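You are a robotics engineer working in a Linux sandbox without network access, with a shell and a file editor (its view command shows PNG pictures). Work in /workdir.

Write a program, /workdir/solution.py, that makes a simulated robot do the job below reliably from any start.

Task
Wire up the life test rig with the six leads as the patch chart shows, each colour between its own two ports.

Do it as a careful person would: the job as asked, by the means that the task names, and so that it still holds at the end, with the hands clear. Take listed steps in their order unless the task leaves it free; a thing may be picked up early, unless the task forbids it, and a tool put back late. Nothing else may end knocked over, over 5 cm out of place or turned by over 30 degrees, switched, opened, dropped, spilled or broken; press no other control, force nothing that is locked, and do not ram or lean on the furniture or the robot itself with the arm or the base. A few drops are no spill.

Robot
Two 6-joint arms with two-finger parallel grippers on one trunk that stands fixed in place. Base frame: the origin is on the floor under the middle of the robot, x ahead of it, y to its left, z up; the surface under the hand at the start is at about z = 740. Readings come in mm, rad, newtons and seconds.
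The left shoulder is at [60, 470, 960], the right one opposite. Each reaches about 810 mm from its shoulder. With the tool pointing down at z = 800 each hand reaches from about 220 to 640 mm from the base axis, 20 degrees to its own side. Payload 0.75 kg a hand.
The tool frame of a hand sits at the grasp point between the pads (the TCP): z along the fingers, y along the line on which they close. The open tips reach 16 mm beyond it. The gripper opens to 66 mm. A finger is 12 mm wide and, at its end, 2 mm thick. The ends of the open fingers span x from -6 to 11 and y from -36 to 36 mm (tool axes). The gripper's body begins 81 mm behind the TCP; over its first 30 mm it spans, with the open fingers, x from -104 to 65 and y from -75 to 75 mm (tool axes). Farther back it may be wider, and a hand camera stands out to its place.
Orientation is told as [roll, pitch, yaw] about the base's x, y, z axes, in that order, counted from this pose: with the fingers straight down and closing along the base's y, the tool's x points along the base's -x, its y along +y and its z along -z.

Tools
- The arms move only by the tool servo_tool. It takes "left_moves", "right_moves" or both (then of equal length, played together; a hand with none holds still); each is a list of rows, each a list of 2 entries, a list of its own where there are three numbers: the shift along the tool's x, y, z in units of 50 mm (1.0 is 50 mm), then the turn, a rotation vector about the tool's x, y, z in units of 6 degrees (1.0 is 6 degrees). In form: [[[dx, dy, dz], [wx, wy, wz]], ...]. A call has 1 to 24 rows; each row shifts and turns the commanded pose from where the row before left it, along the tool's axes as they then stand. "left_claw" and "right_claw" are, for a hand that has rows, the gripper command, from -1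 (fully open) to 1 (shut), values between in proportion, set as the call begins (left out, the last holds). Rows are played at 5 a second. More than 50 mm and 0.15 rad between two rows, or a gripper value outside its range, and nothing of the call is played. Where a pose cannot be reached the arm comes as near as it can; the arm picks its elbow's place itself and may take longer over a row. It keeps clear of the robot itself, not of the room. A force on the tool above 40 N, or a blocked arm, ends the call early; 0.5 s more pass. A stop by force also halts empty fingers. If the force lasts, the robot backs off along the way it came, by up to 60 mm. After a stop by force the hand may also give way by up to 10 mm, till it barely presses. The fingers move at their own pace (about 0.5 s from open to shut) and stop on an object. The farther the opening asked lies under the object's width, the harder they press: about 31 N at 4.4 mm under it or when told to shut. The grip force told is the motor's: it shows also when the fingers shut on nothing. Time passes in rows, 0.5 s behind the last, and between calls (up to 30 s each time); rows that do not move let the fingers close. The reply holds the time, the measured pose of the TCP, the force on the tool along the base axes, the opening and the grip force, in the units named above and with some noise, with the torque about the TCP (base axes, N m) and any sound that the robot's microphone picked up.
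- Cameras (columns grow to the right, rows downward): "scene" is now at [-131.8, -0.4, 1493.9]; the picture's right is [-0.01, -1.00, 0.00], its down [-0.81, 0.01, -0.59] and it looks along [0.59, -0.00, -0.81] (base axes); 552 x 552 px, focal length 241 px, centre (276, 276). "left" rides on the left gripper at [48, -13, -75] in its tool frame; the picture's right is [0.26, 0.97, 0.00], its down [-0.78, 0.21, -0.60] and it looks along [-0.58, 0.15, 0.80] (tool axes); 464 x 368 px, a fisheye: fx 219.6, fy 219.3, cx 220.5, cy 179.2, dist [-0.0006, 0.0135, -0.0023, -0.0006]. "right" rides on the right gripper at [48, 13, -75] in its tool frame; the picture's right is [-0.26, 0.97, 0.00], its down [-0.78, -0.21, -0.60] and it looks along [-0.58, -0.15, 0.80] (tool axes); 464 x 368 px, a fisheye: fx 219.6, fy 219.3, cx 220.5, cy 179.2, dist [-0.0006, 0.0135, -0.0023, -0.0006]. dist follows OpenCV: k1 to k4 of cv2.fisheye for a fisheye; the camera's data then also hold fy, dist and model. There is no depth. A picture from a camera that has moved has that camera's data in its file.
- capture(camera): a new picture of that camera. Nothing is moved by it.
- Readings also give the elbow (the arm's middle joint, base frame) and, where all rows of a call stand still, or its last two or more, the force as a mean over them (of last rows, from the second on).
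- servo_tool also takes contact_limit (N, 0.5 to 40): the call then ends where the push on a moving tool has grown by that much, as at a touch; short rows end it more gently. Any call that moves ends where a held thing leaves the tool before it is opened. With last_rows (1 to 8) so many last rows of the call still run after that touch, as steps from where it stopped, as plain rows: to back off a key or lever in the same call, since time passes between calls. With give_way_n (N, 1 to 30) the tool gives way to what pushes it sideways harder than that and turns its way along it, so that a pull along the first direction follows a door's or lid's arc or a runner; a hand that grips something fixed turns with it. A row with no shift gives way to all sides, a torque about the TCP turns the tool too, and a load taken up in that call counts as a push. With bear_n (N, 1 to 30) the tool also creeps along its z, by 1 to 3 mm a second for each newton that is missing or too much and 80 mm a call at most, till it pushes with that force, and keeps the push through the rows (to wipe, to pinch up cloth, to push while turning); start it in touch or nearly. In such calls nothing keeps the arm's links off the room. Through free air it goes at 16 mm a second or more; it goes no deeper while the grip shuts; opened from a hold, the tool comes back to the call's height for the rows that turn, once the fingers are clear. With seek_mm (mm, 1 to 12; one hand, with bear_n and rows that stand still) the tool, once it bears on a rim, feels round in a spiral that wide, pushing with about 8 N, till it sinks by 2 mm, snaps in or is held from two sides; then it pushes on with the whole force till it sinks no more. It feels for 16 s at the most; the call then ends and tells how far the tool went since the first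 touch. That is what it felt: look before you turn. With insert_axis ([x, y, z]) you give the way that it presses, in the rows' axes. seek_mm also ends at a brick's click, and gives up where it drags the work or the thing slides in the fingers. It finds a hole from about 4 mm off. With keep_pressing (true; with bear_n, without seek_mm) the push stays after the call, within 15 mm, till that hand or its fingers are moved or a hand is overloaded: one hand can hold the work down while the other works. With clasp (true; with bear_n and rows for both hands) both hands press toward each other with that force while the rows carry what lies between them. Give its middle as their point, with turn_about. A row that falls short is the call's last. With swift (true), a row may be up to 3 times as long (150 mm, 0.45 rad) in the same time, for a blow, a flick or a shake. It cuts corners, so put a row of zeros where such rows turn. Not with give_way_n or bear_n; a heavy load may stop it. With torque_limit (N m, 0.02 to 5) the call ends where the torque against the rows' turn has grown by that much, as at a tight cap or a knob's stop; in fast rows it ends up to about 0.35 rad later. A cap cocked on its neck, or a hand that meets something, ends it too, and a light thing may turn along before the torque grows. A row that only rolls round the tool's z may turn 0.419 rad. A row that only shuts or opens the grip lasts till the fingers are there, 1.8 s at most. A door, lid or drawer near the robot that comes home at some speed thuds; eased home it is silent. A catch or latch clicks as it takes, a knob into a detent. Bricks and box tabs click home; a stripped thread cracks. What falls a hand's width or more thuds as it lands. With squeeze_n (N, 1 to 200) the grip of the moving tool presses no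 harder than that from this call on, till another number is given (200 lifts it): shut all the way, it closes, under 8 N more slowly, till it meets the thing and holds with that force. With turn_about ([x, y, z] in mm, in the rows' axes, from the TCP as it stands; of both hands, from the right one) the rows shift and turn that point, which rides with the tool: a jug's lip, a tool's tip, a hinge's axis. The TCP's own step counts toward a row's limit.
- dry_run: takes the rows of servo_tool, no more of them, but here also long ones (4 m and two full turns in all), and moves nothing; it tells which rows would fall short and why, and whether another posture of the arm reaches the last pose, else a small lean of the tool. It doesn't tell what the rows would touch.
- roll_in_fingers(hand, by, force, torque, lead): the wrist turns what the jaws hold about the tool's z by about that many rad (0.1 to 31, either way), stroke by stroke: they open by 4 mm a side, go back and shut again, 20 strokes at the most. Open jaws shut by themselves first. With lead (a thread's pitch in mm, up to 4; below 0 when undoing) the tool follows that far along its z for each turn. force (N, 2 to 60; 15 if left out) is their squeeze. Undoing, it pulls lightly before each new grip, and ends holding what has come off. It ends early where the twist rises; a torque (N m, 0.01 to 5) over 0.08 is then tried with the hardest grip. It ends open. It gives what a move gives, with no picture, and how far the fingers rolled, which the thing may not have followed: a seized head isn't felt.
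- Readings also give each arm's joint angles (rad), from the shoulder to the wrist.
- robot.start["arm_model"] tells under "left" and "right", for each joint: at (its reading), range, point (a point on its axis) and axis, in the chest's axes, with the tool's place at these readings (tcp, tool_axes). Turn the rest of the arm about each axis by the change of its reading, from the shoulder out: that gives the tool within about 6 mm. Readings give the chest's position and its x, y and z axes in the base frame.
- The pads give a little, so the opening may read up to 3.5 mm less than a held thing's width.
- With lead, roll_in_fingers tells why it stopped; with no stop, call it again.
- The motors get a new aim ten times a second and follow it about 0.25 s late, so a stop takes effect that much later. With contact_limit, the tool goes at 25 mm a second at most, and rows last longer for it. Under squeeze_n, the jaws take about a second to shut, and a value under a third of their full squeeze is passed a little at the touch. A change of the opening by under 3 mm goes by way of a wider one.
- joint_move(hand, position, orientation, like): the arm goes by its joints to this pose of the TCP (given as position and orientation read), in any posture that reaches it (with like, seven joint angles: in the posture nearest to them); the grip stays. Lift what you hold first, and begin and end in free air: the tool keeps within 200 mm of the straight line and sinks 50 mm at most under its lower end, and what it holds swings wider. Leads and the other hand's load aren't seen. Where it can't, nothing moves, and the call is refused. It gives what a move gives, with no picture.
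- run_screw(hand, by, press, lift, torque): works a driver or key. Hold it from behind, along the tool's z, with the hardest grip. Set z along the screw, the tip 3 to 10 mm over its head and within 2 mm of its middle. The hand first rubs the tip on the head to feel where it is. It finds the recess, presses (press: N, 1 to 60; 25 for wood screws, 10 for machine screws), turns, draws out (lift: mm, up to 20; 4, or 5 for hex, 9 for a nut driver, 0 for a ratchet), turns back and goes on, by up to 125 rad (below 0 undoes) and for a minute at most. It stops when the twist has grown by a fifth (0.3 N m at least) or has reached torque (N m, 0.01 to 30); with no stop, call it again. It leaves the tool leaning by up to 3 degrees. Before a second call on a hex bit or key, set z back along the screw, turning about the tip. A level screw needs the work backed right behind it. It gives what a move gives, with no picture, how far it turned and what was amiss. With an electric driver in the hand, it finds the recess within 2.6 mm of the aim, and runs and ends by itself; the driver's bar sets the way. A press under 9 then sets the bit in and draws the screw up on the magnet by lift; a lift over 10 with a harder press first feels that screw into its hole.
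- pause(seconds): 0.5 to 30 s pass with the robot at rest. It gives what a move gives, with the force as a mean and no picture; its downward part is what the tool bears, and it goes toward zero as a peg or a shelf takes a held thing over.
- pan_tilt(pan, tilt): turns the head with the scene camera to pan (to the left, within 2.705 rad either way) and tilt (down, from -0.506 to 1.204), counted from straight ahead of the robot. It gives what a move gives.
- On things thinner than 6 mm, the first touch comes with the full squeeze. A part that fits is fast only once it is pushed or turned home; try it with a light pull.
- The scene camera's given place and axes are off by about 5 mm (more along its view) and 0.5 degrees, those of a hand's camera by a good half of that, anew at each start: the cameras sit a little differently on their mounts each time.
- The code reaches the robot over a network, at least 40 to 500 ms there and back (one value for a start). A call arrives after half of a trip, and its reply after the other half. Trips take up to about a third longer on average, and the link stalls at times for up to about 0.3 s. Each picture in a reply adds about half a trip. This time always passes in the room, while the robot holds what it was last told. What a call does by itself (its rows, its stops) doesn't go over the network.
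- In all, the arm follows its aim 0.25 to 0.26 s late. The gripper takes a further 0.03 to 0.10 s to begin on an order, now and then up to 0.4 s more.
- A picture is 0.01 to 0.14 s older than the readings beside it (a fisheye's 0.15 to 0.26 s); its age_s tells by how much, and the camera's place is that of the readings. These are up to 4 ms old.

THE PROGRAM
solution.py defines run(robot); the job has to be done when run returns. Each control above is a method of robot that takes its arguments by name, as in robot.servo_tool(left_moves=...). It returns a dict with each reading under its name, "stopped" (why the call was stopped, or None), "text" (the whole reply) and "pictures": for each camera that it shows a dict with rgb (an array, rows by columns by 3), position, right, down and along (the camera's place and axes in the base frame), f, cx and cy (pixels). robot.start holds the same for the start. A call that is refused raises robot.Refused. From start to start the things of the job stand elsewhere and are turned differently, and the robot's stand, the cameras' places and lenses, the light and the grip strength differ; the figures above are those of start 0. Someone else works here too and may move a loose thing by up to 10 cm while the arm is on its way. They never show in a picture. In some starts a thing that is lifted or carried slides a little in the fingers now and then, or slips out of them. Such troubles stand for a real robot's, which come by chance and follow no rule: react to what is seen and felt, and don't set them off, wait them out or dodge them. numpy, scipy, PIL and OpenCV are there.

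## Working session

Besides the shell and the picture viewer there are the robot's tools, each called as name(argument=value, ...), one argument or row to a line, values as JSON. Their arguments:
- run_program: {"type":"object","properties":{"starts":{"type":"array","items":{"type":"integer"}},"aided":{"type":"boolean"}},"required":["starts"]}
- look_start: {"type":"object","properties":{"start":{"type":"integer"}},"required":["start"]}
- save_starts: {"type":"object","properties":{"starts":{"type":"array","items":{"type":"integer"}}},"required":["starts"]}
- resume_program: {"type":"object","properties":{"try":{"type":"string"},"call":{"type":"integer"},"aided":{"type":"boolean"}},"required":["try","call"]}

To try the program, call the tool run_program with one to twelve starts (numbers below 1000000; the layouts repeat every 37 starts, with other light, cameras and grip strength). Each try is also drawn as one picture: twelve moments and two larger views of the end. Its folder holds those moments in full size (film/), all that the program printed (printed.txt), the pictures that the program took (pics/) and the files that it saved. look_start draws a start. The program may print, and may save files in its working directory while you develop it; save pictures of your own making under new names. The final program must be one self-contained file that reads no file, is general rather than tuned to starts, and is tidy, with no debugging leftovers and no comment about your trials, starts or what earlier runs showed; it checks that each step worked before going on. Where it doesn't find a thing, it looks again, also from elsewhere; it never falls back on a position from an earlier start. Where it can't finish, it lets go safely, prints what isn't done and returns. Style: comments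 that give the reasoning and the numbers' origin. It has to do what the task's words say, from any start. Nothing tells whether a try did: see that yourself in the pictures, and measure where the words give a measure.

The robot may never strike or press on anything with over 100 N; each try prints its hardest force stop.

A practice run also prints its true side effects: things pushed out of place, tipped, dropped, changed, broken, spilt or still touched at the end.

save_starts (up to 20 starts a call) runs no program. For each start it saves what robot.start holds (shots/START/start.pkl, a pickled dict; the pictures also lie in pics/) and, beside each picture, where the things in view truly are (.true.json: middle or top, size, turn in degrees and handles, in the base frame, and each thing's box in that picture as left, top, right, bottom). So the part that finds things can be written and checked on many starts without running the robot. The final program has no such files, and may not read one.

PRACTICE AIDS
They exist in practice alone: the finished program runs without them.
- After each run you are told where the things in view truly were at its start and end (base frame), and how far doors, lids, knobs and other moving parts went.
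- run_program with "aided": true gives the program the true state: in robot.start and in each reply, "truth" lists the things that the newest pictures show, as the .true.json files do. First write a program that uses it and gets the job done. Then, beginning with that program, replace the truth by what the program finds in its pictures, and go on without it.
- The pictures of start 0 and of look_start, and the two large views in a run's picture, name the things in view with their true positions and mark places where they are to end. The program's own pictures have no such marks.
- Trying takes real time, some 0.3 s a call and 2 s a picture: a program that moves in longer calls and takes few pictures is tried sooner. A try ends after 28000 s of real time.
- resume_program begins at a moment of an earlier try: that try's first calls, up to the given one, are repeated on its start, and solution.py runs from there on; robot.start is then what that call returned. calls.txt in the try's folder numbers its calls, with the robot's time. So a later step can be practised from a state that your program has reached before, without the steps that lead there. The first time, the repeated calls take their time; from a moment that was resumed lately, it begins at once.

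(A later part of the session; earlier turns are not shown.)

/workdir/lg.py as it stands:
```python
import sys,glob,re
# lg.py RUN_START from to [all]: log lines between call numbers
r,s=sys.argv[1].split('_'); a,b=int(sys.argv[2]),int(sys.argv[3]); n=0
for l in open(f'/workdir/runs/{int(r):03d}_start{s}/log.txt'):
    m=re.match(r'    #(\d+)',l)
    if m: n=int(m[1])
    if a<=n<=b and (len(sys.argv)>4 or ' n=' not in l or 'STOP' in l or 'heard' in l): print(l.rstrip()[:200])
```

```bash
cd /workdir && cat src/c_box.py; cat crop.py sh.py st_lap.py
```

```text
# ---------------------------------------------------------------------------
# The boxes, and finding them by the print on their panels.
# ---------------------------------------------------------------------------
INK_SCALE = 4  # pixels to the mm in the tracings of that print


class Box:
    """One of the three units. Its own axes: x to the back, y to the left, origin mid-panel."""

    def __init__(self, name, size, pitch, row, ports, tracing):
        ink = cv2.imdecode(np.frombuffer(base64.b64decode(tracing), np.uint8), cv2.IMREAD_GRAYSCALE).astype(np.float32) / 255
        self.name, self.size, self.ink = name, np.array(size, float), ink
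        middle = (len(ports) - 1) / 2
        self.ports = {p: np.array([row, (middle - i) * pitch, 0.0]) for i, p in enumerate(ports)}
        self.pose = np.zeros(3)  # x, y and yaw
        # A mark is a word, a port or a display: letters under 2.5 mm apart run together.
        words = cv2.dilate((ink > 0.5).astype(np.uint8), np.ones((1, int(2.5 * INK_SCALE)), np.uint8))
        self.marks = []
        for x, y, w, h, _ in cv2.connectedComponentsWithStats(words)[2][1:]:
            centre = (np.array(ink.shape) / 2 - [y + h / 2, x + w / 2]) / INK_SCALE
            self.marks.append((np.r_[centre, 0.0], np.array([h + 5 * INK_SCALE, w + 2.5 * INK_SCALE, 0]) / 2 / INK_SCALE))

    @property
    def top(self):
        return TABLE + self.size[2]

    def to_base(self, points, pose=None):
        x, y, yaw = self.pose if pose is None else pose
        return np.asarray(points) @ rot_z(yaw).T + [x, y, self.top]

    def to_own(self, points):
        return (np.asarray(points) - [*self.pose[:2], self.top]) @ rot_z(self.pose[2])

    def port(self, name):
        return self.to_base(self.ports[name])

    def distance(self, points):
        """How far points lie outside the box's outline, seen from above (negative inside)."""
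        over = np.abs(self.to_own(points)[..., :2]) - self.size[:2] / 2
        return norm(np.maximum(over, 0), axis=-1) + np.minimum(over.max(-1), 0)

    def ink_at(self, own):
        place = (np.array(self.ink.shape) - 1) / 2 - own[..., :2] * INK_SCALE
        return cv2.remap(self.ink, place[..., ::-1].astype(np.float32), None, cv2.INTER_LINEAR)


def vertex(a, b, c):
    return float(np.clip((a - c) / (2 * (a - 2 * b + c) - 1e-9), -0.5, 0.5))


def peak_of(score, y, x):
    """The place of a local maximum, to a fraction of a pixel."""
    return np.array([x + vertex(*score[y, x - 1:x + 2]), y + vertex(*score[y - 1:y + 2, x])])


RING = np.array([[a, b, 0] for a in (-1, 0, 1) for b in (-1, 0, 1) if a or b], float)


def match_marks(view, boxes, reach, keep=1):
    """Look for each mark within `reach` pixels of where this view should show it.

    Gives (box, the mark's place on it, pixel, correlation), for up to `keep` places a mark.
    A mark that a finger, a lead or a plug covers correlates badly and drops out.
    """
    border = reach + 2
    grey = cv2.copyMakeBorder(cv2.GaussianBlur(view.grey(), (0, 0), 0.6), *[border] * 4, cv2.BORDER_REPLICATE)
    found = []
    for box in boxes:
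        if view.position[2] < box.top + 15:
            continue
        for centre, half in box.marks:
            outline = view.pixels(box.to_base(centre + RING * half))
            if not view.shows(outline, 1).all() or min(cv2.minAreaRect(outline.astype(np.float32))[1]) < 4.5:
                continue
            (x0, y0), (x1, y1) = np.floor(outline.min(0)).astype(int), np.ceil(outline.max(0)).astype(int) + 1
            fine = 2 if (x1 - x0) * (y1 - y0) > 900 else 4
            grid = np.meshgrid(*[(np.arange(a * fine, b * fine) + 0.5) / fine - 0.5 for a, b in ((x0, x1), (y0, y1))])
            own = box.to_own(view.on_level(np.stack(grid, -1), box.top))
            inside = np.all(np.abs(own - centre)[..., :2] < half[:2], -1).astype(np.float32)
            patch, mask = (cv2.resize(a, (x1 - x0, y1 - y0), interpolation=cv2.INTER_AREA)
                           for a in (box.ink_at(own) * inside, inside))
            patch = 1 - cv2.GaussianBlur(patch, (0, 0), 0.85, borderType=cv2.BORDER_CONSTANT)
            area = grey[y0 + 1:y1 + 2 * border - 1, x0 + 1:x1 + 2 * border - 1]
            score = cv2.matchTemplate(area, patch, cv2.TM_CCOEFF_NORMED, mask=(mask > 0.7).astype(np.float32))
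            score = np.nan_to_num(score, nan=0, posinf=0, neginf=0)
            tops = (score == cv2.dilate(score, np.ones((5, 5)))) & (score > 0.62) & (score < 1.001)
            places = sorted(np.argwhere(tops[1:-1, 1:-1]) + 1, key=lambda p: -score[p[0], p[1]])
            for y, x in places[:keep]:
                pixel = view.pixels(box.to_base(centre)) + peak_of(score, y, x) - (reach + 1)
                found.append((box, centre, pixel, float(score[y, x])))
    return found


def pixel_error(correlation):
    """A clean match is good to a quarter pixel; a partly covered one to about one."""
    return 0.2 + 3.0 * (1 - np.asarray(correlation))


def solve(residuals, spread, start=None, rounds=8, scale=2.0):
    """Least squares with a Gaussian prior round zero, in which outliers count less and less.

    `residuals` gives one row per observation, in units of its error; `spread` holds the
    prior's standard deviations.
    """
    spread = np.asarray(spread, float)
    x = np.zeros(len(spread)) if start is None else np.array(start, float) / spread
    for k in range(rounds):
        r = residuals(x * spread)
        jac = np.stack([(residuals((x + 1e-3 * e) * spread) - r) / 1e-3 for e in np.eye(len(x))], -1)
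        width = scale * max(1, 2 ** (rounds - 4 - k))
        weight = 1 / (1 + (r * r).mean(1) / width ** 2)
        info = np.einsum("n,nki,nkj->ij", weight, jac, jac) + np.eye(len(x))
        x = x - np.linalg.solve(info, np.einsum("n,nki,nk->i", weight, jac, r) + x)
    return x * spread


def common_turn(view, found, tolerance):
    """The turn of the camera that most matches agree on, tried from pairs of them."""
    want = unit(np.array([b.to_base(c) for b, c, _, _ in found]) - view.position)
    seen = view.rays([f[2] for f in found])
    mark = np.unique(want.round(6), axis=0, return_inverse=True)[1].ravel()
    worth = np.array([f[3] for f in found]) - 0.5
    best, answer = 0, None
    pairs = np.argwhere(np.triu((np.abs(np.arccos(np.clip(want @ want.T, -1, 1)) - np.arccos(np.clip(seen @ seen.T, -1, 1)))
                                 < tolerance) & (want @ want.T < np.cos(0.12))))
    for pair in sorted(pairs, key=lambda p: -worth[p].sum())[:600]:
        u, _, vt = np.linalg.svd(want[pair].T @ seen[pair])
        turn = u @ np.diag([1, 1, np.linalg.det(u @ vt)]) @ vt
        fit = worth * np.maximum(0, 1 - (norm(seen @ turn.T - want, axis=1) / tolerance) ** 2)
        total = ndimage.maximum(fit, mark, np.unique(mark)).sum()
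        if total > best and np.trace(turn) > 1 + 2 * np.cos(0.3):
            best, answer = total, (vector_of(turn), [f for f, w in zip(found, fit) if w > 0])
    return answer


def view_change(view, found, shift, turn, start=None, trust=None):
    """The change of a view's pose that brings these matches into place; `shift` and `turn` tell how far
    off it may be. With `trust`, marks on other boxes than that one count less, because the boxes' places
    are known less well than their print."""
    points, pixels = np.array([b.to_base(c) for b, c, _, _ in found]), np.array([f[2] for f in found])
    error = np.array([[pixel_error(f[3]) + 0.4 * (trust is not None and f[0] is not trust)] for f in found])
    return solve(lambda change: (view.moved(change).pixels(points) - pixels) / error, np.repeat([shift, turn], 3), start)


def locate(view, boxes, shift, turn, trust=None):
    """Correct a view's pose by the print on the boxes. Gives the corrected view and the matches that
    bear it out, or None."""
    reach = int(view.focal[0] * (2.5 * turn + 2 * shift / 120)) + 3
    found = match_marks(view, boxes, min(reach, 60), keep=3)
    agreed = common_turn(view, found, 0.02 + shift / 400) if len(found) > 2 else None
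    if agreed is None:
        return None
    change, found = np.r_[0, 0, 0, agreed[0]], agreed[1]
    for reach in (7, 3, 2, 0):
        if len(found) < 3:
            return None
        change = view_change(view, found, shift, turn, change, trust)
        if reach:
            found = match_marks(view.moved(change), boxes, reach)
    view = view.moved(change)
    found = [f for f in found if norm(view.pixels(f[0].to_base(f[1])) - f[2]) < 1.5]
    return (view, found) if len(found) >= 4 else None


def level_grid(centre, half, z, step):
    """Points of a level rectangle, laid out as a map: x up, y to the left."""
    xs, ys = (c + np.arange(h, -h - 1e-6, -step) for c, h in zip(centre, half))
    return np.stack(np.broadcast_arrays(xs[:, None], ys[None, :], float(z)), -1)


def spot_box(view, box, around=(480, 0, 0), reach=(260, 420, 0.6), step=2.5):
    """Find a box's panel in a picture of the head camera, within `reach` of a pose. Gives the correlation and the pose."""
    grid = level_grid(around[:2], np.add(reach[:2], step * (box.size[1] / 2 // step + 12)), box.top, step)
    seen = np.log(view.sample(view.grey(), grid) + 10)
    # Only the print is compared, not the light that falls on it.
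    seen = seen - cv2.GaussianBlur(seen, (0, 0), 12 / step)
    best = (-1.0, None)
    patch = level_grid((0, 0), [step * (box.size[1] / 2 // step + 12)] * 2, 0, step / 4)
    for yaw in around[2] + np.arange(-reach[2], reach[2] + 0.01, 0.03):
        own = patch @ rot_z(yaw)
        over = (np.abs(own[..., :2]) - box.size[:2] / 2).max(-1)
        # Ink gives back about a fifth of the panel's light, what lies round it about half; the
        # camera's pixels are about 4 mm wide there.
        light = np.where(over < 0, 1 - 0.8 * box.ink_at(own), 0.5).astype(np.float32)
        light = np.log(cv2.GaussianBlur(light, (0, 0), 2.6 * 4 / step)[::4, ::4])
        light, mask = light - cv2.GaussianBlur(light, (0, 0), 12 / step), (over < 3)[::4, ::4].astype(np.float32)
        score = np.nan_to_num(cv2.matchTemplate(seen, light, cv2.TM_CCOEFF_NORMED, mask=mask), nan=0, posinf=0, neginf=0)
        y, x = np.unravel_index(score.argmax(), score.shape)
        if best[0] < score[y, x] < 1:
            best = (float(score[y, x]), np.r_[grid[y + len(light) // 2, x + len(light) // 2, :2], yaw])
    return best
# crops round the held plug, with the fitted outline: crop.py 43_87 95 96 ...
import sys,cv2,numpy as np
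from sh import pics,dec
from dev import *
from sheet import sheet
ims=[]
for a in sys.argv[1:]:
    if '_' in a: P=pics(a); r=a; continue
    for i in (range(*map(int,a.split(':'))) if ':' in a else [int(a)]):
        p=dec(P[i])
        if not p.get('extra'): continue
        v=View(p,*p['view']); col,tcp,axes,tip,lean=p['extra']; c=v.pixels(tcp+axes@np.array([14,0,18])); w=75; S=2.4
        im=cv2.resize(cv2.getRectSubPix(p['rgb'],(2*w,2*w),(float(c[0]),float(c[1]))),None,fx=S,fy=S,interpolation=cv2.INTER_CUBIC)
        im=(255*(im/255.)**0.75).astype(np.uint8)
        q=((v.pixels(tcp+axes@tip)-c+w)*S).astype(int); cv2.circle(im,(int(q[0]),int(q[1])),2,(255,0,255),-1)
        im=np.ascontiguousarray(im[::-1,::-1])
        t=[t for t in p['truth'] or [] if t['name']==col+' plug' and norm(np.subtract(t['centre'],tcp))<40]
        cv2.putText(im,f"{r} {i} l{lean-LEAN:.2f} "+(f"tilt{t[0]['tilt']} z{t[0]['centre'][2]:.0f}" if t else ''),(5,14),0,0.5,(0,255,255),2); ims.append(im)
        if t: print(i,fmt((np.array(t[0]['centre'])-tcp)@axes),t[0]['tilt'],'model',fmt(tip-29*Grip.frame(lean)[0]),'%.0f'%np.degrees(np.arccos(-(axes@Grip.frame(lean)[0])[2])),p['state'][p['cam']+'_grasp_force'])
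sheet(ims,5)
import sys,glob,pickle,cv2,numpy as np
from sheet import sheet
def rundir(r):
    if '_' in r: a,b=r.split('_'); return f'/workdir/runs/{int(a):03d}_start{b}'
    return glob.glob(f'/workdir/runs/{int(r):03d}_*')[0]
def pics(r):
    out=[]
    for n in sorted(glob.glob((r if r.startswith(('/','runs')) else rundir(r))+'/pics*.pkl')):
        f=open(n,'rb')
        while True:
            try: out.append(pickle.load(f))
            except Exception: break
    return out
def dec(p): p=dict(p); p['rgb']=cv2.imdecode(p['rgb'],1); return p
if __name__=='__main__':
    from lib0 import project
    sc=float(sys.argv[1]); cols=int(sys.argv[2]); ims=[]
    for a in sys.argv[3:]:
        if '_' in a: P=pics(a); r=a; continue
        for i in (range(*map(int,a.split(':'))) if ':' in a else [int(a)]):
            if i>=len(P): break
            p=dec(P[i]); im=p['rgb']
            if p['cam']=='scene':
                c=project(p,[400,50,780]).astype(int); im=cv2.resize(im[c[1]-95:c[1]+55,c[0]-95-30:c[0]+95+30],(464,int(464*150/250)),interpolation=cv2.INTER_CUBIC)
            else: im=im[::-1,::-1]
            im=cv2.resize(im,None,fx=sc,fy=sc,interpolation=cv2.INTER_CUBIC)
            cv2.putText(im,f"{r} {i%len(P)} {p['cam'][0]} {p['tag']}",(5,14),0,0.5,(255,255,0),2); ims.append(im)
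    sheet(ims,cols)
import sys,glob,re,numpy as np
np.set_printoptions(precision=1,suppress=True,linewidth=200)
V=lambda l:[float(x) for x in re.search(r'\(([^)]*)\)',l)[1].split()]
X=[]
for d in sorted(glob.glob(f'runs/{int(sys.argv[1]):03d}_*')):
    L=open(d+'/log.txt').read().split('\n'); first=False; Y=[]
    for i,l in enumerate(L):
        if l.startswith('plan'): job=l.split()[1:7]; first=True
        if l.startswith('insert'): q=V(l)
        if l.startswith('  lap') and first:
            first=False; e0=V(L[i-2]); lead=float(L[i-2].split()[-1]); e1=V(l); e2=V(L[i+2]); F=V(L[i-1].split('F')[1])
            f=float([x for x in L[i:i+15] if x.startswith('FEEL')][0].split()[1])
            Y.append((job[5]=='right',job[3]=='sample',lead,e0[2],e1[2]-e0[2],e1[0]-e0[0],e2[0]-e1[0],e2[2]-e1[2],F[2],f))
    Y=np.array(Y,float); X+=list(Y)
    print(d[-3:],'L',Y[Y[:,0]==0,2:].mean(0),'R',Y[Y[:,0]==1,2:].mean(0))
X=np.array(X); print('lead e0z lapdz lapdx pressdx pressdz Fz feel')
for r in (0,1):
  for s in (0,1):
    m=(X[:,0]==r)&(X[:,1]==s); print(r,s,m.sum(),X[m,2:].mean(0),X[m,2:].std(0),'lifted',(X[m,4]>1).sum(),'corr',np.corrcoef(X[m,2],X[m,-1])[0,1].round(2))
```

```bash
cd /workdir && cat src/g_hand.py; cat src/b_arm.py
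```

```text
# ---------------------------------------------------------------------------
# The hand, and what stands in its way.
# ---------------------------------------------------------------------------
FINGERTIP = 16.0  # beyond the TCP
# A lying plug is taken with the hand leaning back over its cable. At 37 degrees the bracket on
# the hand's back clears the bench then, and the camera clears the panels once the plug is upright.
TILT = rad(37)
LEAN = np.pi / 2 - TILT  # between such a plug and the fingers
JAWS = 27  # opening for a plug: 7 mm to spare a side, and the next plug lies 25 mm off
STAND = 180.0  # up to this x the robot's own stand reaches, 98 mm higher than the bench (both with 3 to 5 mm to spare)
HOVER = 40  # from this height the hand takes its last look at a plug and comes straight down


@functools.lru_cache(None)
def hand_shape(sign, opening):
    """The hand's convex parts in its own axes, and points spread over them.

    Fingers, camera, rail, motor and bracket, as measured in pictures of one hand by the other.
    """
    finger = np.r_[corners((-6, 7), (0, 2), (FINGERTIP,)), corners((-21, 21), (2, 24), (-32,)),
                   corners((-30, 30), (2, 29), (-62,)), corners((-22, 22), (4, 29), (-85,))] + [0, opening / 2, 0]
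    parts = [finger, finger * [1, -1, 1], corners((42, 66), (13 * sign - 10, 13 * sign + 10), (-93, -73)),
             corners((-32, 30), (-77, 77), (-112, -79)), corners((-36, 30), (-36, 36), (-235, -112)),
             corners((-110, -32), (-26, 26), (-148, -96))]
    cloud = np.array([a + (b - a) * t for part in parts for a, b in itertools.combinations(part, 2) for t in np.linspace(0, 1, 7)])
    solids = [Solid(part) for part in parts]
    # Only points on the parts' edges matter, and one for each 8 mm of them.
    cloud = cloud[np.any([(np.abs(solid.heights(cloud)) < 0.01).sum(1) * (solid.gap(cloud) < 0.01) > 1 for solid in solids], axis=0)]
    return solids, np.concatenate([*parts, cloud[np.unique(np.round(cloud / 8), axis=0, return_index=True)[1]]])


class Fingers:
    """What a hand's own fingers hide from its camera."""

    def __init__(self, arm):
        self.tcp, self.axes = arm.pose()
        self.parts = hand_shape(arm.sign, round(arm.reading("opening")))[0][:2]

    def hides(self, eye, points, margin):
        eye, points = (eye - self.tcp) @ self.axes, (points - self.tcp) @ self.axes
        return np.any([part.hides(eye, points, margin) for part in self.parts], axis=0)


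class Socket:
    """A port, the colour that the chart gives it, and whether its plug is in."""

    def __init__(self, box, name):
        self.box, self.name, self.colour, self.filled = box, name, None, False
        self.snags = 0  # how often a cable has been in its plug's way

    def __str__(self):
        return f"{self.colour} lead in {self.box.name} {self.name}"

    @property
    def place(self):
        return self.box.port(self.name)

    def outline(self):
        """Points on a plug that stands here."""
        return self.place + np.r_[corners((-6.5, 0, 6.5), (-6.5, 0, 6.5), (15, BODY)), corners((-3, 3), (-3, 3), (BODY + 10,))]


class Bench:
    """The boxes, their sockets, the chart and the robot's own stand."""

    def __init__(self, boxes):
        self.boxes, self.chart, self.solids = boxes, None, []
        self.sockets = [Socket(box, name) for box in boxes for name in box.ports]

    def rebuild(self):
        self.solids = [Solid(box.to_base(corners(*[(-d / 2, d / 2) for d in box.size[:2]], (-box.size[2], 0)))) for box in self.boxes]
        # The chart is placed by the head camera alone, so it is taken 15 mm nearer and wider.
        sheet = on_sheet(self.chart - [15, 0, 0], corners((-SHEET[0] / 2 - 15, SHEET[0] / 2 + 15), (0, SHEET[1] + 15), (0,))[:, :2])
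        self.solids.append(Solid(np.r_[sheet, sheet * [1, 1, 0] + TABLE * UP]))
        self.solids.append(Solid(corners((-300, STAND), (-800, 800), (600, TABLE + 98))))

    def audit(self, found):
        """Note the ports that these matches show empty. Beside a plug a port's ring correlates by 0.9 at the most."""
        for socket, (box, mark, _, correlation) in itertools.product(self.sockets, found):
            if socket.filled and box is socket.box and norm(mark - box.ports[socket.name]) < 3 and correlation > 0.95:
                note("AUDIT", str(socket), correlation)
                socket.filled = False

    def clearance(self, arm, tcp, axes, opening):
        """How far a hand in one or many poses stays from boxes, chart, stand and the plugs that are in."""
        parts, cloud = hand_shape(arm.sign, opening)
        cloud = tcp[..., None, :] + cloud @ np.swapaxes(axes, -1, -2)
        points = [box.to_base(corners(*[(-d / 2, d / 2) for d in box.size[:2]], (0,))) for box in self.boxes]
        points = (np.concatenate(points + [s.outline() for s in self.sockets if s.filled]) - tcp[..., None, :]) @ axes
        return np.min([solid.gap(cloud).min(-1) for solid in self.solids] + [part.gap(points).min(-1) for part in parts], axis=0)


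class Grasp:
    """A way to take a lying plug: the fingertips stand on the bench on either side of its middle. The camera
    is on the pin's side (turn 0) or the cable's (turn pi), and the hand leans away from the camera by `tilt`.
    Jaws that come down turned by `skew` open wider, and twist the plug into line as they close."""

    def __init__(self, arm, turn=0.0, tilt=TILT, skew=0.0):
        self.arm, self.turn, self.tilt, self.skew = arm, turn, tilt, skew
        self.axes, self.jaws = tool_axes(np.pi + turn + skew, tilt), JAWS + round(25 * abs(skew))
        self.way, self.for_plugging = (arm, turn, tilt, skew), (turn, tilt, skew) == (0, TILT, 0)

    def closed(self):
        return Grasp(self.arm, self.turn, self.tilt)

    def pose(self, place, angle, lift=0.0):
        axes = np.stack([heading(angle), heading(angle + np.pi / 2), heading(angle) * 0 + UP], -1) @ self.axes
        # A leaning finger stands on its corner, 6 mm off its middle.
        return place - FINGERTIP * axes[..., 2] + (6 * abs(np.sin(self.tilt)) - THICK / 2 + lift) * UP, axes

    def joints(self, plug, lift):
        q, reached = self.arm.joints_for(*self.pose(plug.place, plug.angle, lift), spare=0)
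        if not reached:
            raise Trouble("the plug lies out of reach")
        return q

    def possible(self, bench, places, angles, spare=SPARE, room=6):
        """For which of these lying plugs the arm reaches this grasp, with room for the hand on its way down."""
        poses = [self.pose(np.array(places), np.array(angles), lift) for lift in (0, HOVER)]
        (low, low_ok), (high, high_ok) = (self.arm.joints_for(*pose, spare) for pose in poses)
        fits = low_ok & high_ok & (norm(high - low, axis=1) < 1)
        for tcp, axes in poses:
            for part in np.array_split(np.flatnonzero(fits), fits.sum() // 200 + 1):
                fits[part] = bench.clearance(self.arm, tcp[part], axes[part], self.jaws) > room
        return fits

    def grip(self, plug, tcp, axes, on_edge=False):
        """The grip that the hand gets on a plug if it closes in this pose."""
        # That the fingertips stand on the bench fixes the height better than the readings do. Plugs
        # seen seated in their ports show that they then sit 2.9 mm farther up the pads than drawn.
        height, along = self.pose(plug.place, plug.angle)[0][2] - 2.9 - 2 * on_edge, heading(plug.angle) @ axes
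        return Grip((plug.tip - np.r_[tcp[:2], height]) @ axes * [1, 0, 1], np.arctan2(along[0], along[2]), on_edge)


def upright_posture(bench, arm, socket, grip=None):
    """The best joint angles for pushing a plug into a socket; None if there are none. As long as
    the grip is not known, more of the joints' ranges is kept to spare."""
    grasp, plug, spare = Grasp(arm), Plug(None, np.zeros(3), 0.0, 1.0), SPARE / 2 if grip else SPARE
    grip, best = grip or grasp.grip(plug, *grasp.pose(plug.place, plug.angle)), (None, -np.inf)
    for yaw in np.arange(-1.2, 1.21, 0.08):
        axes = tool_axes(yaw, -np.arcsin(grip.upright[0]))
        q, reached = arm.joints_for(socket.place - axes @ grip.tip, axes, spare)
        if reached:
            room = bench.clearance(arm, *arm.pose(arm.bring(q, grip.tip, socket.place - PIN * UP)), 20)
            # A bent elbow and a bent wrist are steadier; a straight wrist spins the forearm at the least change of pose.
            merit = min(room, 7) / 2 + 4 * min(q[2], 1.1) + 4 * min(q[4], 0.6) - 0.3 * abs(q[3]) - 0.5 * abs(yaw - socket.box.pose[2])
            # The cables rise straight out of the plugs that are in, and should not be pressed.
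            for stub in ((s.place + np.outer((60, 80, 100), UP) - arm.pose(q)[0]) @ axes for s in bench.sockets if s.filled):
                merit -= max(25 - min(part.gap(stub).min() for part in hand_shape(arm.sign, 20)[0]), 0) / 25
            if room > 2 and max(abs(q[3]), abs(q[5])) < 2.6 and merit > best[1]:
                best = (q, merit)
    return best[0]
# ---------------------------------------------------------------------------
# The arms: turn, shoulder, elbow, then a roll-pitch-roll wrist. Link lengths
# and ranges are those of robot.start["arm_model"].
# ---------------------------------------------------------------------------
UPPER_ARM, FOREARM, HAND = 305.9, 300.0, 199.7
CRANK = np.arctan2(60, 300)  # the elbow sits 60 mm off the upper arm's line
# The elbow is straight at 0.2 rad; near there its friction reads as a force that stops the arm.
LOWEST = np.array([-3.0, -1.75, 0.55, -2.9, 0.27, -3.02])
HIGHEST = np.array([3.0, 1.17, 3.05, 2.9, 2.16, 3.02])
# What a plan keeps clear of those limits, so that a closer look may still shift a pose by 15 mm.
SPARE = np.array([0.1, 0.06, 0.18, 0.1, 0.07, 0.12])
# How far a joint's aim runs ahead of it when it turns backward and forward (friction and sag).
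LEAD = np.array([[-3, -45, -10, -6, -6, -6], [3, -3, 2, 6, 6, 6]]) / 1000
STIFFNESS = np.array([130, 190, 400, 100, 130, 50.0])  # N m per rad, from how far pushed joints give
# Spread of what the readings get wrong: six joint zeros, the shoulder's place, and the camera's
# place and turn on its mount.
ARM_SPREAD = np.r_[0.01, 0.02, 0.03, 0.08, 0.05, 0.05, [3.0] * 3, [3.0] * 3, [0.007] * 3]


def chain(q):
    """The TCP (from the shoulder), the tool's axes, and each joint's place and axis."""
    turn = rot_z(q[0])
    elbow = turn @ rot_y(q[1] + CRANK)[:, 2] * UPPER_ARM
    fore = turn @ rot_y(q[1] + q[2])
    wrist = elbow + fore[:, 2] * FOREARM
    rolled = fore @ rot_z(q[3])
    axes = rolled @ rot_y(q[4]) @ rot_z(q[5])
    places = np.array([np.zeros(3), np.zeros(3), elbow, wrist, wrist, wrist])
    spins = np.array([UP, turn[:, 1], turn[:, 1], fore[:, 2], rolled[:, 1], axes[:, 2]])
    return wrist + axes[:, 2] * HAND, axes, places, spins


def posture(tcp, axes):
    """Joint angles for one or many tool poses (from the shoulder), wrist bent forward; NaN if out of reach."""
    wrist = tcp - axes[..., 2] * HAND
    r = norm(wrist, axis=-1)
    r = np.where((r > 60) & (r < UPPER_ARM + FOREARM - 1), r, np.nan)
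    lift = np.arccos((UPPER_ARM ** 2 + r * r - FOREARM ** 2) / (2 * UPPER_ARM * r))
    bend = np.arccos((r * r - UPPER_ARM ** 2 - FOREARM ** 2) / (2 * UPPER_ARM * FOREARM))
    turn, shoulder, elbow = bearing(wrist), np.arccos(wrist[..., 2] / r) - lift - CRANK, bend + CRANK
    pitch = (shoulder + elbow)[..., None]
    side, fore = heading(turn + np.pi / 2), np.sin(pitch) * heading(turn) + np.cos(pitch) * UP
    m = np.stack([np.cross(side, fore), side, fore], -2) @ axes
    return np.stack([turn, shoulder, elbow, bearing(m[..., 2]), np.arccos(np.clip(m[..., 2, 2], -1, 1)),
                     np.arctan2(m[..., 2, 1], -m[..., 2, 0])], -1)


class Trouble(Exception):
    """A step did not work out; the job goes on from a fresh look."""


class Link:
    """The robot, with its newest readings. Plugs snap as they go in and pop as they come out; `seated` counts them by ear."""

    def __init__(self, robot):
        self.robot, self.readings, self.seated = robot, robot.start, 0

    def call(self, name, **arguments):
        try:
            reply = getattr(self.robot, name)(**arguments)
        except self.robot.Refused as refusal:
            raise Trouble(f"the robot refused {name}: {refusal}") from None
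        if "left_position" in reply:
            self.readings = reply
        self.seated += sum(line.count("snap") - line.count("pop") for line in reply.get("text", "").splitlines() if line.startswith("heard"))
        return reply

    def capture(self, camera):
        return self.call("capture", camera=camera)["pictures"][camera]


class Arm:
    """One arm. Joint angles are as read; poses are true ones, corrected by `error`."""

    def __init__(self, link, side):
        self.link, self.side = link, side
        self.sign = 1 if side == "right" else -1
        self.shoulder = np.add(link.readings["chest position"], link.readings["arm_model"][side]["point"][1])
        self.error = np.zeros(len(ARM_SPREAD))
        self.lead = LEAD.copy()
        self.rising = 0.043  # how far the shoulder's aim lies above that of a descent, for it to rise
        self.update()
        self.aim = self.q.copy()
        self.adrift = False  # whether the robot's commanded pose may differ from `aim`

    def reading(self, name):
        return self.link.readings[f"{self.side}_{name}"]

    def update(self):
        """Take the joint angles from the readings, sharpened by the steadier reading of the pose."""
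        j = self.reading("joint angles")
        q = np.array([self.sign * j[0], j[1], j[3], self.sign * j[4], j[5], self.sign * j[6]])
        roll, pitch, yaw = self.reading("orientation")
        tcp, axes, places, spins = chain(q)
        jac = np.c_[np.cross(spins, tcp - places), HAND * spins].T
        miss = np.r_[self.reading("position") - self.shoulder - tcp, HAND * vector_of(tool_axes(yaw, pitch, roll) @ axes.T)]
        self.q = q + np.linalg.solve(jac.T @ jac + 50 ** 2 * np.eye(6), jac.T @ miss)

    def pose(self, q=None, error=None):
        error = self.error if error is None else error
        tcp, axes = chain((self.q if q is None else q) + error[:6])[:2]
        return self.shoulder + error[6:9] + tcp, axes

    def point(self, local, q=None):
        tcp, axes = self.pose(q)
        return tcp + np.asarray(local) @ axes.T

    def view(self, picture, q=None, error=None):
        """A picture of this hand's camera, from where the camera truly was."""
        q, error = self.q if q is None else q, self.error if error is None else error
        told, (told_tcp, told_axes), (tcp, axes) = View(picture), chain(q)[:2], self.pose(q, error)
        mount = (told.position - self.shoulder - told_tcp) @ told_axes + error[9:12]
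        return View(picture, tcp + axes @ mount, axes @ rot_of(error[12:]) @ told_axes.T @ told.axes)

    def look(self):
        # A picture can be 0.26 s older than the readings, so the arm must have come to rest.
        self.play([self.aim])
        return self.view(self.link.capture(self.side))

    def joints_for(self, tcp, axes, spare=SPARE):
        """Joint angles for one or many tool poses, and whether the arm reaches them."""
        q = posture(tcp - self.shoulder - self.error[6:9], axes) - self.error[:6]
        return q, np.all((q > LOWEST + spare) & (q < HIGHEST - spare), -1)

    def bring(self, q, local, place, along=None, toward=None, ease=(1, 1, 1, 0, 0, 0)):
        """Change q little, so that a point of the tool gets to a place, and its line `along` points
        `toward`. `ease` tells how freely each joint may take part. Near the stretched wrist, where
        the plugs go in, this stays tame while a full pose would spin the forearm."""
        q, ease = np.array(q, float), np.array(ease, float)
        for _ in range(12):
            tcp, axes, places, spins = chain(q + self.error[:6])
            point = tcp + axes @ local
            jac, miss = np.cross(spins, point - places).T, place - self.shoulder - self.error[6:9] - point
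            if along is not None:
                jac = np.r_[jac, 100 * np.cross(spins, axes @ along).T]
                miss = np.r_[miss, 100 * (toward - axes @ along)]
            jac = jac * ease
            step = ease * np.linalg.solve(jac.T @ jac + 9 * np.eye(6), jac.T @ miss)
            q += step * min(1, 0.3 / (np.abs(step).max() + 1e-9))
            if np.abs(step).max() < 1e-4:
                break
        return q

    def passing(self, q, place):
        """Joint angles like q with the TCP at a place, the wrist straightened as far as that needs; or None."""
        for bend in np.linspace(q[4], 0.4, 5):
            there = self.bring(np.r_[q[:4], bend, q[5]], np.zeros(3), place)
            if np.all((there > LOWEST) & (there < HIGHEST)) and norm(self.pose(there)[0] - place) < 5:
                return there
        return None

    def way(self, start, goal, step=30.0):
        """Joint angles from start to goal: the wrist turns evenly while the TCP goes straight."""
        a, b = self.pose(start)[0], self.pose(goal)[0]
        count = int(max(norm(b - a) / step, norm(goal - start) / 0.14)) + 1
        while True:
            way = [self.bring(start + (goal - start) * t, np.zeros(3), a + (b - a) * t) for t in np.arange(1, count) / count]
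            way = [q if q[2] > LOWEST[2] - 0.1 else start + (goal - start) * (i + 1) / count for i, q in enumerate(way)]
            if self.strain([start] + way + [goal]) < 1:
                return way + [goal]
            count += 1 + count // 5

    @staticmethod
    def rows(way):
        poses = [chain(q)[:2] for q in way]
        return [[list((p1 - p0) @ r0 / 50), list(vector_of(r0.T @ r1) / rad(6))]
                for (p0, r0), (p1, r1) in zip(poses, poses[1:])]

    def strain(self, way):
        """The longest row of a way, as a share of what is safe: 1 unit (50 mm) and 1.43 units (0.15 rad) are allowed."""
        return np.max(norm(self.rows(way), axis=2) / [0.95, 1.35])

    def play(self, way, opening=None, **options):
        """Aim at these joint angles in turn. Gives why the arm was stopped, or None."""
        allowed = 3 if options.get("swift") else 1
        way = [q for a, b in zip([self.aim, *way], way) for q in np.linspace(a, b, 2 + int((self.strain([a, b]) / allowed) ** 1.3))[1:]]
        if opening is not None:
            options[self.side + "_claw"] = 1 - opening / 33
        for first in range(0, len(way), 24):
            part = list(way[first:first + 24])
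            reply = self.link.call("servo_tool", **{self.side + "_moves": self.rows([self.aim] + part)}, **options)
            self.update()
            self.aim = np.array(self.q if reply["stopped"] else part[-1])
            self.adrift |= bool(reply["stopped"]) or "out of reach" in reply["text"]
            if reply["stopped"]:
                return reply["stopped"]
        return None

    def jump(self, q):
        """Go by the robot's own joint_move. Rows count from the commanded pose, which the robot
        does not tell; after this move it is known."""
        tcp, axes = chain(q)[:2]
        yaw, pitch, roll = Rotation.from_matrix(axes @ tool_axes(0)).as_euler("ZYX")
        stopped = self.link.call("joint_move", hand=self.side, position=list(self.shoulder + tcp), orientation=[roll, pitch, yaw],
                                 like=[self.sign * q[0], q[1], 0.0, q[2], self.sign * q[3], q[4], self.sign * q[5]])["stopped"]
        self.update()
        self.aim, self.adrift = np.array(self.q if stopped else q), False

    def move(self, *goals, step=30.0, **options):
        """Go through these joint angles; at the last, each joint is aimed beyond its goal by what
        friction holds back. Gives why the arm was stopped, or None."""
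        change = goals[-1] - ([self.q] + list(goals))[-2]
        side, joints = (change > 0).astype(int), np.arange(6)
        moving = (np.abs(change) > 0.0006) | (len(goals) > 1)
        aims = [self.aim] + [q + self.lead.mean(0) for q in goals[:-1]] + [np.where(moving, goals[-1] + self.lead[side, joints], self.aim)]
        stopped = self.play([q for a, b in zip(aims, aims[1:]) for q in self.way(a, b, step)], **options)
        if not stopped:
            moving &= np.abs(change) > 0.01 * (len(goals) > 1)
            seen = np.clip(self.aim - self.q, LEAD[side, joints] - 0.015, LEAD[side, joints] + 0.015)
            self.lead[side[moving], joints[moving]] = seen[moving]
        return stopped

    def pushing(self, q, local, force):
        """The aim at which the arm, standing at q, puts this force (N) on a point of the tool."""
        tcp, axes, places, spins = chain(q)
        return q + np.cross(spins, tcp + axes @ local - places) @ force / 1000 / STIFFNESS

    def rest(self):
        """Aim where the arm stands, so that it stops pressing on what it touches."""
        self.lead = LEAD.copy()
        reach = norm(chain(self.q)[0][:2])
        return self.q + [0, -0.02 * reach / 650, -0.004, 0, 0, 0]
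```

```bash
cd /workdir && cat st_home.py; cat dev.py | head -120; python lg.py 54_251 0 100000 | grep -n "green" | head
```

```text
import sys,glob,re,numpy as np
X=[]
for d in sorted(g for r in sys.argv[1:] for g in glob.glob(f'runs/{int(r):03d}_*')):
    L=open(d+'/log.txt').read().split('\n'); cur=None
    for i,l in enumerate(L):
        m=re.match(r'    #(\d+) pic (\d+)',l)
        if m: k=int(m[2])
        if l.startswith('plan'): job=l.split()[1:6]
        if 'heard: snap' in l and L[i+1].startswith('  push'): fs=float(L[i+1].split()[1]); ds=-float(L[i+1].strip().rstrip(')').split()[-1])
        if l.startswith('sight'):
            w=re.findall(r'-?[\d.]+',l); tip=np.array(w[3:6],float); lean=float(w[6]); con=float(w[7]); off=np.array(w[8:11],float)
        if l.startswith('PECK'): dep=float(l.split()[3]); tip0=tip; first=True
        if l.startswith('standing'):
            s=float(l.split()[1]); u=np.array([np.sin(0.925+lean),0,np.cos(0.925+lean)])
            X.append((d[5:],k,job[0][:3],job[3][0]+job[4],first,s,fs,ds,dep,round(-off[2]-(tip-tip0)@u,1),round((tip-tip0)@u,1),lean,con,off[0])); first=False
F=[x for x in X if x[4]]
print(len(F)); A=np.array([x[5:] for x in F])
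print('standing fsnap dsnap dpeck drest slid lean contrast offx'); print(np.round(np.percentile(A,[0,2,10,50,90,98,100],axis=0),2))
for x in X:
    if not x[4] or x[5]>1.1 or x[5]<-1.3 or x[8]<13.3: print(*x)
import sys,time,pickle,glob,os,traceback
for f in sorted(glob.glob('/workdir/src/*.py')):
    exec(compile(open(f).read(),f,'exec'))
np.set_printoptions(precision=2,suppress=True,linewidth=250)
PN={'sample':['EARTH','FEED','A','B','C'],'battery':['EARTH','POS','NEG'],'counter':['COM','1','2','3']}
def mk(): return [Box(*f) for f in BOXES]
def fmt(a):
    if isinstance(a,np.ndarray): return '('+' '.join(('%.0f' if abs(x)>=50 else '%.1f' if abs(x)>=3 else '%.2f')%x for x in a.ravel())+')'
    if isinstance(a,(list,tuple)): return '['+' '.join(map(fmt,a))+']'
    if isinstance(a,(float,np.floating)): return '%.2f'%a
    return str(a)
class Cap(BaseException): pass
L=None
def note(*a):
    if L is None: return
    if a[0]=='plan': L.now=a[1]
    if a[0]=='==': L.keep()
    L.say(*a)
def tag(t,grip=None):
    if L is not None: L.tag,L.grip=t,grip
class DevLink(Link):
    def __init__(s,robot,cap=1e9):
        super().__init__(robot); s.n=0; s.k=0; s.tag=''; s.grip=None; s.now=''; s.f=open('log.txt','w'); s.pf=open('pics.pkl','wb'); s.cell=None; s.cap=cap
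    def say(s,*a): print(*map(fmt,a),file=s.f,flush=True)
    def keep(s):
        c=s.cell
        st=dict(arms=[(a.error,a.lead,a.aim,a.shoulder) for a in c.arms],boxes=[b.pose for b in c.bench.boxes],chart=c.bench.chart,
                sockets=[(x.colour,x.filled) for x in c.bench.sockets],shift=c.head_shift,front=c.front,parked=[a in c.parked for a in c.arms])
        pickle.dump(st,open(f'state{s.n}.pkl','wb'))
    def call(s,name,**k):
        if s.readings['clock']>s.cap: raise Cap()
        r=super().call(name,**k); s.n+=1
        if 'left_position' in r:
            ex=[l[:150] for l in r['text'].split('\n') if l.startswith('heard') or 'out of reach' in l]
            if 'squeeze_n' in k: ex+=[r['left_grasp_force'],r['right_grasp_force']]
            for h in('left','right'):
                if h+'_moves' in k or k.get('hand')==h:
                    s.say(f"    #{s.n} [{r['clock']}] {h[0]} n={len(k.get(h+'_moves',[]))}",np.array(r[h+'_position']),'F',np.array(r[h+'_ft_force']).round(),'op',r[h+'_opening'],('STOP '+r['stopped'][:110]) if r['stopped'] else '',ex or '')
        if name=='capture':
            p=dict(r['pictures'][k['camera']]); p['tag']=s.tag; p['cam']=k['camera']; p['truth']=r.get('truth'); p['state']={a:b for a,b in s.readings.items() if a not in('pictures','truth','text','arm_model')}
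            c=s.cell; p['extra']=None
            if c:
                p['boxes']=[b.pose.copy() for b in c.bench.boxes]; p['chart']=c.bench.chart; p['filled']=[x.filled for x in c.bench.sockets]; p['job']=s.now
                if k['camera']=='scene': v=View(p).moved(c.head_shift)
                else:
                    a=c.arms[k['camera']=='right']; v=a.view(p); p['pose']=a.pose()
                    if s.grip: p['extra']=((s.now or 'red').split()[0],*a.pose(),s.grip.tip.copy(),s.grip.lean)
                p['view']=(v.position,v.axes)
            p['rgb']=cv2.imencode('.png',p['rgb'])[1]; pickle.dump(p,s.pf); s.pf.flush()
            if s.k%100==99: s.pf=open(f'pics{s.k//100+1}.pkl','wb')
            s.say(f'    #{s.n} pic',s.k,k['camera'],s.tag); s.k+=1; s.tag=''; s.grip=None
        return r
def restore(cell,state):
    st=pickle.load(open(state,'rb'))
    for a,x,p in zip(cell.arms,st['arms'],st['parked']):
        a.error,a.lead,a.aim,a.shoulder=x
        if p: cell.parked.add(a)
    for b,x in zip(cell.bench.boxes,st['boxes']): b.pose=x
    for b,x in zip(cell.bench.sockets,st['sockets']):
        b.colour,b.filled=x[:2]
    cell.bench.chart,cell.head_shift,cell.front=st['chart'],st['shift'],st['front']; cell.bench.rebuild()
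def go(robot,cap=1e9,state=None,todo=None):
    global L
    L=link=DevLink(robot,cap); t=time.process_time()
    if 'arm_model' not in link.readings: link.readings=dict(link.readings,arm_model=pickle.load(open('/workdir/shots/0/start.pkl','rb'))['arm_model'])
    cell=link.cell=Cell(link,mk())
    try:
        if state: restore(cell,state)
        else: cell.prepare()
        (todo or Job.work)(Job(cell))
    except Cap: link.say('CAP')
    except BaseException: link.say('CRASH',traceback.format_exc())
    n=sum(x.filled for x in cell.bench.sockets)
    link.say('END',n,'t',link.readings['clock'],'cpu',time.process_time()-t)
    print('filled',n)
567:== green
570:scene green [[(464 -485) 2.74 0.93] [(477 -450) 2.77 0.93] [(664 -527) -0.85 0.39]]
574:plan green lead in battery EARTH right (462 -487) 2.78 -0.17 0 [(313 -89) 2.09 left]
587:== green
591:plan green lead in battery EARTH left (311 -89) 2.08 -0.17 0 [(433 351) 1.83 left]
605:== green
609:plan green lead in battery EARTH left (436 350) 1.87 0.65 0.00 None
624:== green
627:plan green lead in battery EARTH left (372 347) 2.10 0.65 0.00 None
641:    #816 pic 154 left green
```

```bash
cd /workdir && grep -n -A60 "plan green lead in battery" runs/054_start251/log.txt | cut -c1-150 | sed -n 22,62p; cat src/a_geom.py | sed -n 60,148p; du -sh runs; ls runs | cut -c1-3 | uniq -c | tail -15
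```

```text
1158-rider 0.00
1159-    #729 [1053.9] r n=24 (315 -83 860) F (2.00 3.0 3.0) op 11.80  
1160-    #730 [1054.9] r n=2 (314 -82 800) F (2.00 3.0 5.0) op 11.80  
1161-    #731 [1056.0] r n=2 (314 -85 778) F (1.00 3.0 4.0) op 11.80  
1162-    #732 [1057.0] r n=2 (313 -86 763) F (-4.0 -6.0 4.0) op 11.80  
1163-    #733 [1058.2] r n=3 (312 -85 758) F (-5.0 -10.0 16.0) op 11.80  
1164-    #734 [1059.0] r n=1 (312 -85 758) F (-2.00 -3.0 6.0) op 11.80  
1165-touch (-0.08 1.29 -0.81)
1166-    #735 [1060.1] r n=1 (312 -85 758) F (-1.00 -1.00 3.0) op 26.40  
1167-    #736 [1061.5] r n=4 (314 -86 797) F (1.00 1.00 -7.0) op 26.80  
1168-    #737 pic 138 scene laid
1169-== green
1170-    #738 [1066.7] r n=22 (343 -72 878) F (2.00 3.0 5.0) op 65.80  
1171-    #739 [1067.6] r n=1 (343 -72 876) F (1.00 2.00 5.0) op 65.80  
1172-    #740 pic 139 right inspect
1173-inspect right (313 -89 746) [[(311 -89) 2.08 0.96]]
1174-staging 96.83
1175:plan green lead in battery EARTH left (311 -89) 2.08 -0.17 0 [(433 351) 1.83 left]
1176-    #741 [1072.7] r n=16 (289 -506 1027) F (8.0 -1.00 4.0) op 65.80  
1177-    #742 [1078.2] l n=24 (314 -75 786) F (-10.0 22.0 3.0) op 42.90  
1178-    #743 [1079.0] l n=1 (314 -75 786) F (-9.0 20.0 3.0) op 42.90  
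1179-    #744 pic 140 left hover
1180-hover [[(-0.90 -4.1) 0.00 0.93]]
1181-gaps (inf inf) (inf inf) False
1182-    #745 [1080.3] l n=2 (318 -77 766) F (-8.0 18.0 3.0) op 26.60  
1183-    #746 [1081.4] l n=2 (317 -80 760) F (-1.00 3.0 4.0) op 26.60  
1184-    #747 [1082.8] l n=4 (316 -79 755) F (-1.00 3.0 19.0) op 27.10  
1185-    #748 [1083.6] l n=1 (316 -79 755) F (10.0 -21.0 6.0) op 26.90  
1186-touch (0.25 0.56 2.84)
1187-    #749 [1084.7] l n=1 (317 -79 755) F (10.0 -20.0 5.0) op 12.00  
1188-    #750 [1085.7] l n=2 (313 -75 781) F (-0.00 3.0 -6.0) op 11.90  
1189-land at (298 -86 746)
1190-hang (-1.10 0.34 0.76 -0.00 1.40 0.36) tail (0.12 -0.87 0.48) twist 0.16 0.00
1191-    #751 [1089.2] l n=14 (302 -8.5 1202) F (-0.00 -0.00 -7.0) op 11.90  
1192-    #752 pic 141 scene hang
1193-hang (-1.20 0.40 0.67 0.03 1.43 0.07) tail (0.31 -0.81 0.50) twist 0.11 0.00
1194-    #753 [1090.7] l n=3 (266 -41.0 1199) F (-7.0 19.0 -16.0) op 11.90  
1195-    #754 pic 142 scene hang
1196-rider 0.00
1197-    #755 [1096.5] l n=24 (440 310 818) F (2.00 -0.00 5.0) op 11.70  
1198-    #756 [1097.3] l n=1 (439 310 790) F (3.0 -0.00 5.0) op 11.70  
    return rot_z(yaw) @ rot_y(pitch) @ rot_x(roll) @ np.diag([-1.0, 1.0, -1.0])


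class View:
    """A picture with its lens, seen from a pose (axes: right, down, along)."""

    def __init__(self, picture, position=None, axes=None):
        self.picture = picture
        self.rgb = picture["rgb"]
        if position is None:
            position = picture["position"]
            u, _, vt = np.linalg.svd(np.array([picture[k] for k in ("right", "down", "along")]).T)
            axes = u @ vt
        self.position, self.axes = np.array(position, float), axes
        self.focal = np.array([picture["f"], picture.get("fy", picture["f"])])
        self.centre = np.array([picture["cx"], picture["cy"]])
        self.dist = picture["dist"] if picture.get("model") == "fisheye" else None

    def moved(self, change):
        """The same picture from a pose shifted by change[:3] and turned by change[3:]."""
        return View(self.picture, self.position + change[:3], rot_of(change[3:]) @ self.axes)

    def stretch(self, angle):
        a, k = angle * angle, self.dist
        return 1 + a * (k[0] + a * (k[1] + a * (k[2] + a * k[3])))

    def pixels(self, points):
        v = (np.asarray(points, float) - self.position) @ self.axes
        if self.dist is None:
            return self.centre + self.focal * v[..., :2] / np.maximum(v[..., 2:], 1e-3)
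        r = np.hypot(v[..., :1], v[..., 1:2]) + 1e-9
        angle = np.minimum(np.arctan2(r, v[..., 2:]), 1.7)
        return self.centre + self.focal * v[..., :2] * (angle * self.stretch(angle) / r)

    def rays(self, pixels):
        p = (np.asarray(pixels, float) - self.centre) / self.focal
        if self.dist is None:
            return unit(np.concatenate([p, np.ones_like(p[..., :1])], -1)) @ self.axes.T
        r = np.hypot(p[..., :1], p[..., 1:]) + 1e-9
        angle = r
        for _ in range(4):
            angle = r / self.stretch(angle)
        return np.concatenate([p * np.sin(angle) / r, np.cos(angle)], -1) @ self.axes.T

    def on_level(self, pixels, z):
        """Where the pixels' rays meet the level plane at height z."""
        d = self.rays(pixels)
        return self.position + d * (z - self.position[2]) / np.minimum(d[..., 2:], -1e-3)

    def shows(self, pixels, margin=0):
        """Which pixels lie in the picture; a fisheye's image circle ends 1.1 rad off its axis."""
        size = np.array(self.rgb.shape[1::-1])
        ok = np.all((pixels >= margin) & (pixels <= size - 1 - margin), -1)
        if self.dist is not None:
            ok &= norm(pixels - self.centre, axis=-1) < 1.1 * self.focal[0] - margin
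        return ok

    def sample(self, image, points):
        """Values of an image at a two-dimensional array of points in space."""
        uv = self.pixels(points).astype(np.float32)
        return cv2.remap(image, uv, None, cv2.INTER_LINEAR, borderMode=cv2.BORDER_REPLICATE)

    def grey(self):
        return self.rgb.astype(np.float32).mean(2)


class Solid:
    """A convex thing, given by its corners."""

    def __init__(self, corners):
        self.planes = np.unique(ConvexHull(corners).equations.round(6), axis=0)

    def heights(self, points):
        return np.asarray(points) @ self.planes[:, :3].T + self.planes[:, 3]

    def gap(self, points):
        """How far points lie outside, at least."""
        return functools.reduce(np.maximum, (points @ plane[:3] + plane[3] for plane in self.planes))

    def hides(self, eye, points, margin=0.0):
        start, end = self.heights(eye) - margin, self.heights(points) - margin
        crossing = start / np.where(np.abs(start - end) < 1e-9, 1e-9, start - end)
        enters = np.where(start > 0, np.where(end > 0, 2, crossing), 0).max(-1)
        leaves = np.where((start <= 0) & (end > 0), crossing, 1).min(-1)
        return enters < leaves


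def corners(xs, ys, zs):
    return np.array(list(itertools.product(xs, ys, zs)), float)
4.9G	runs
      1 040
      1 041
      1 042
     12 043
     12 044
      1 046
      1 047
      1 048
      1 049
      1 050
      1 051
      1 052
      1 053
     12 054
     12 055
```

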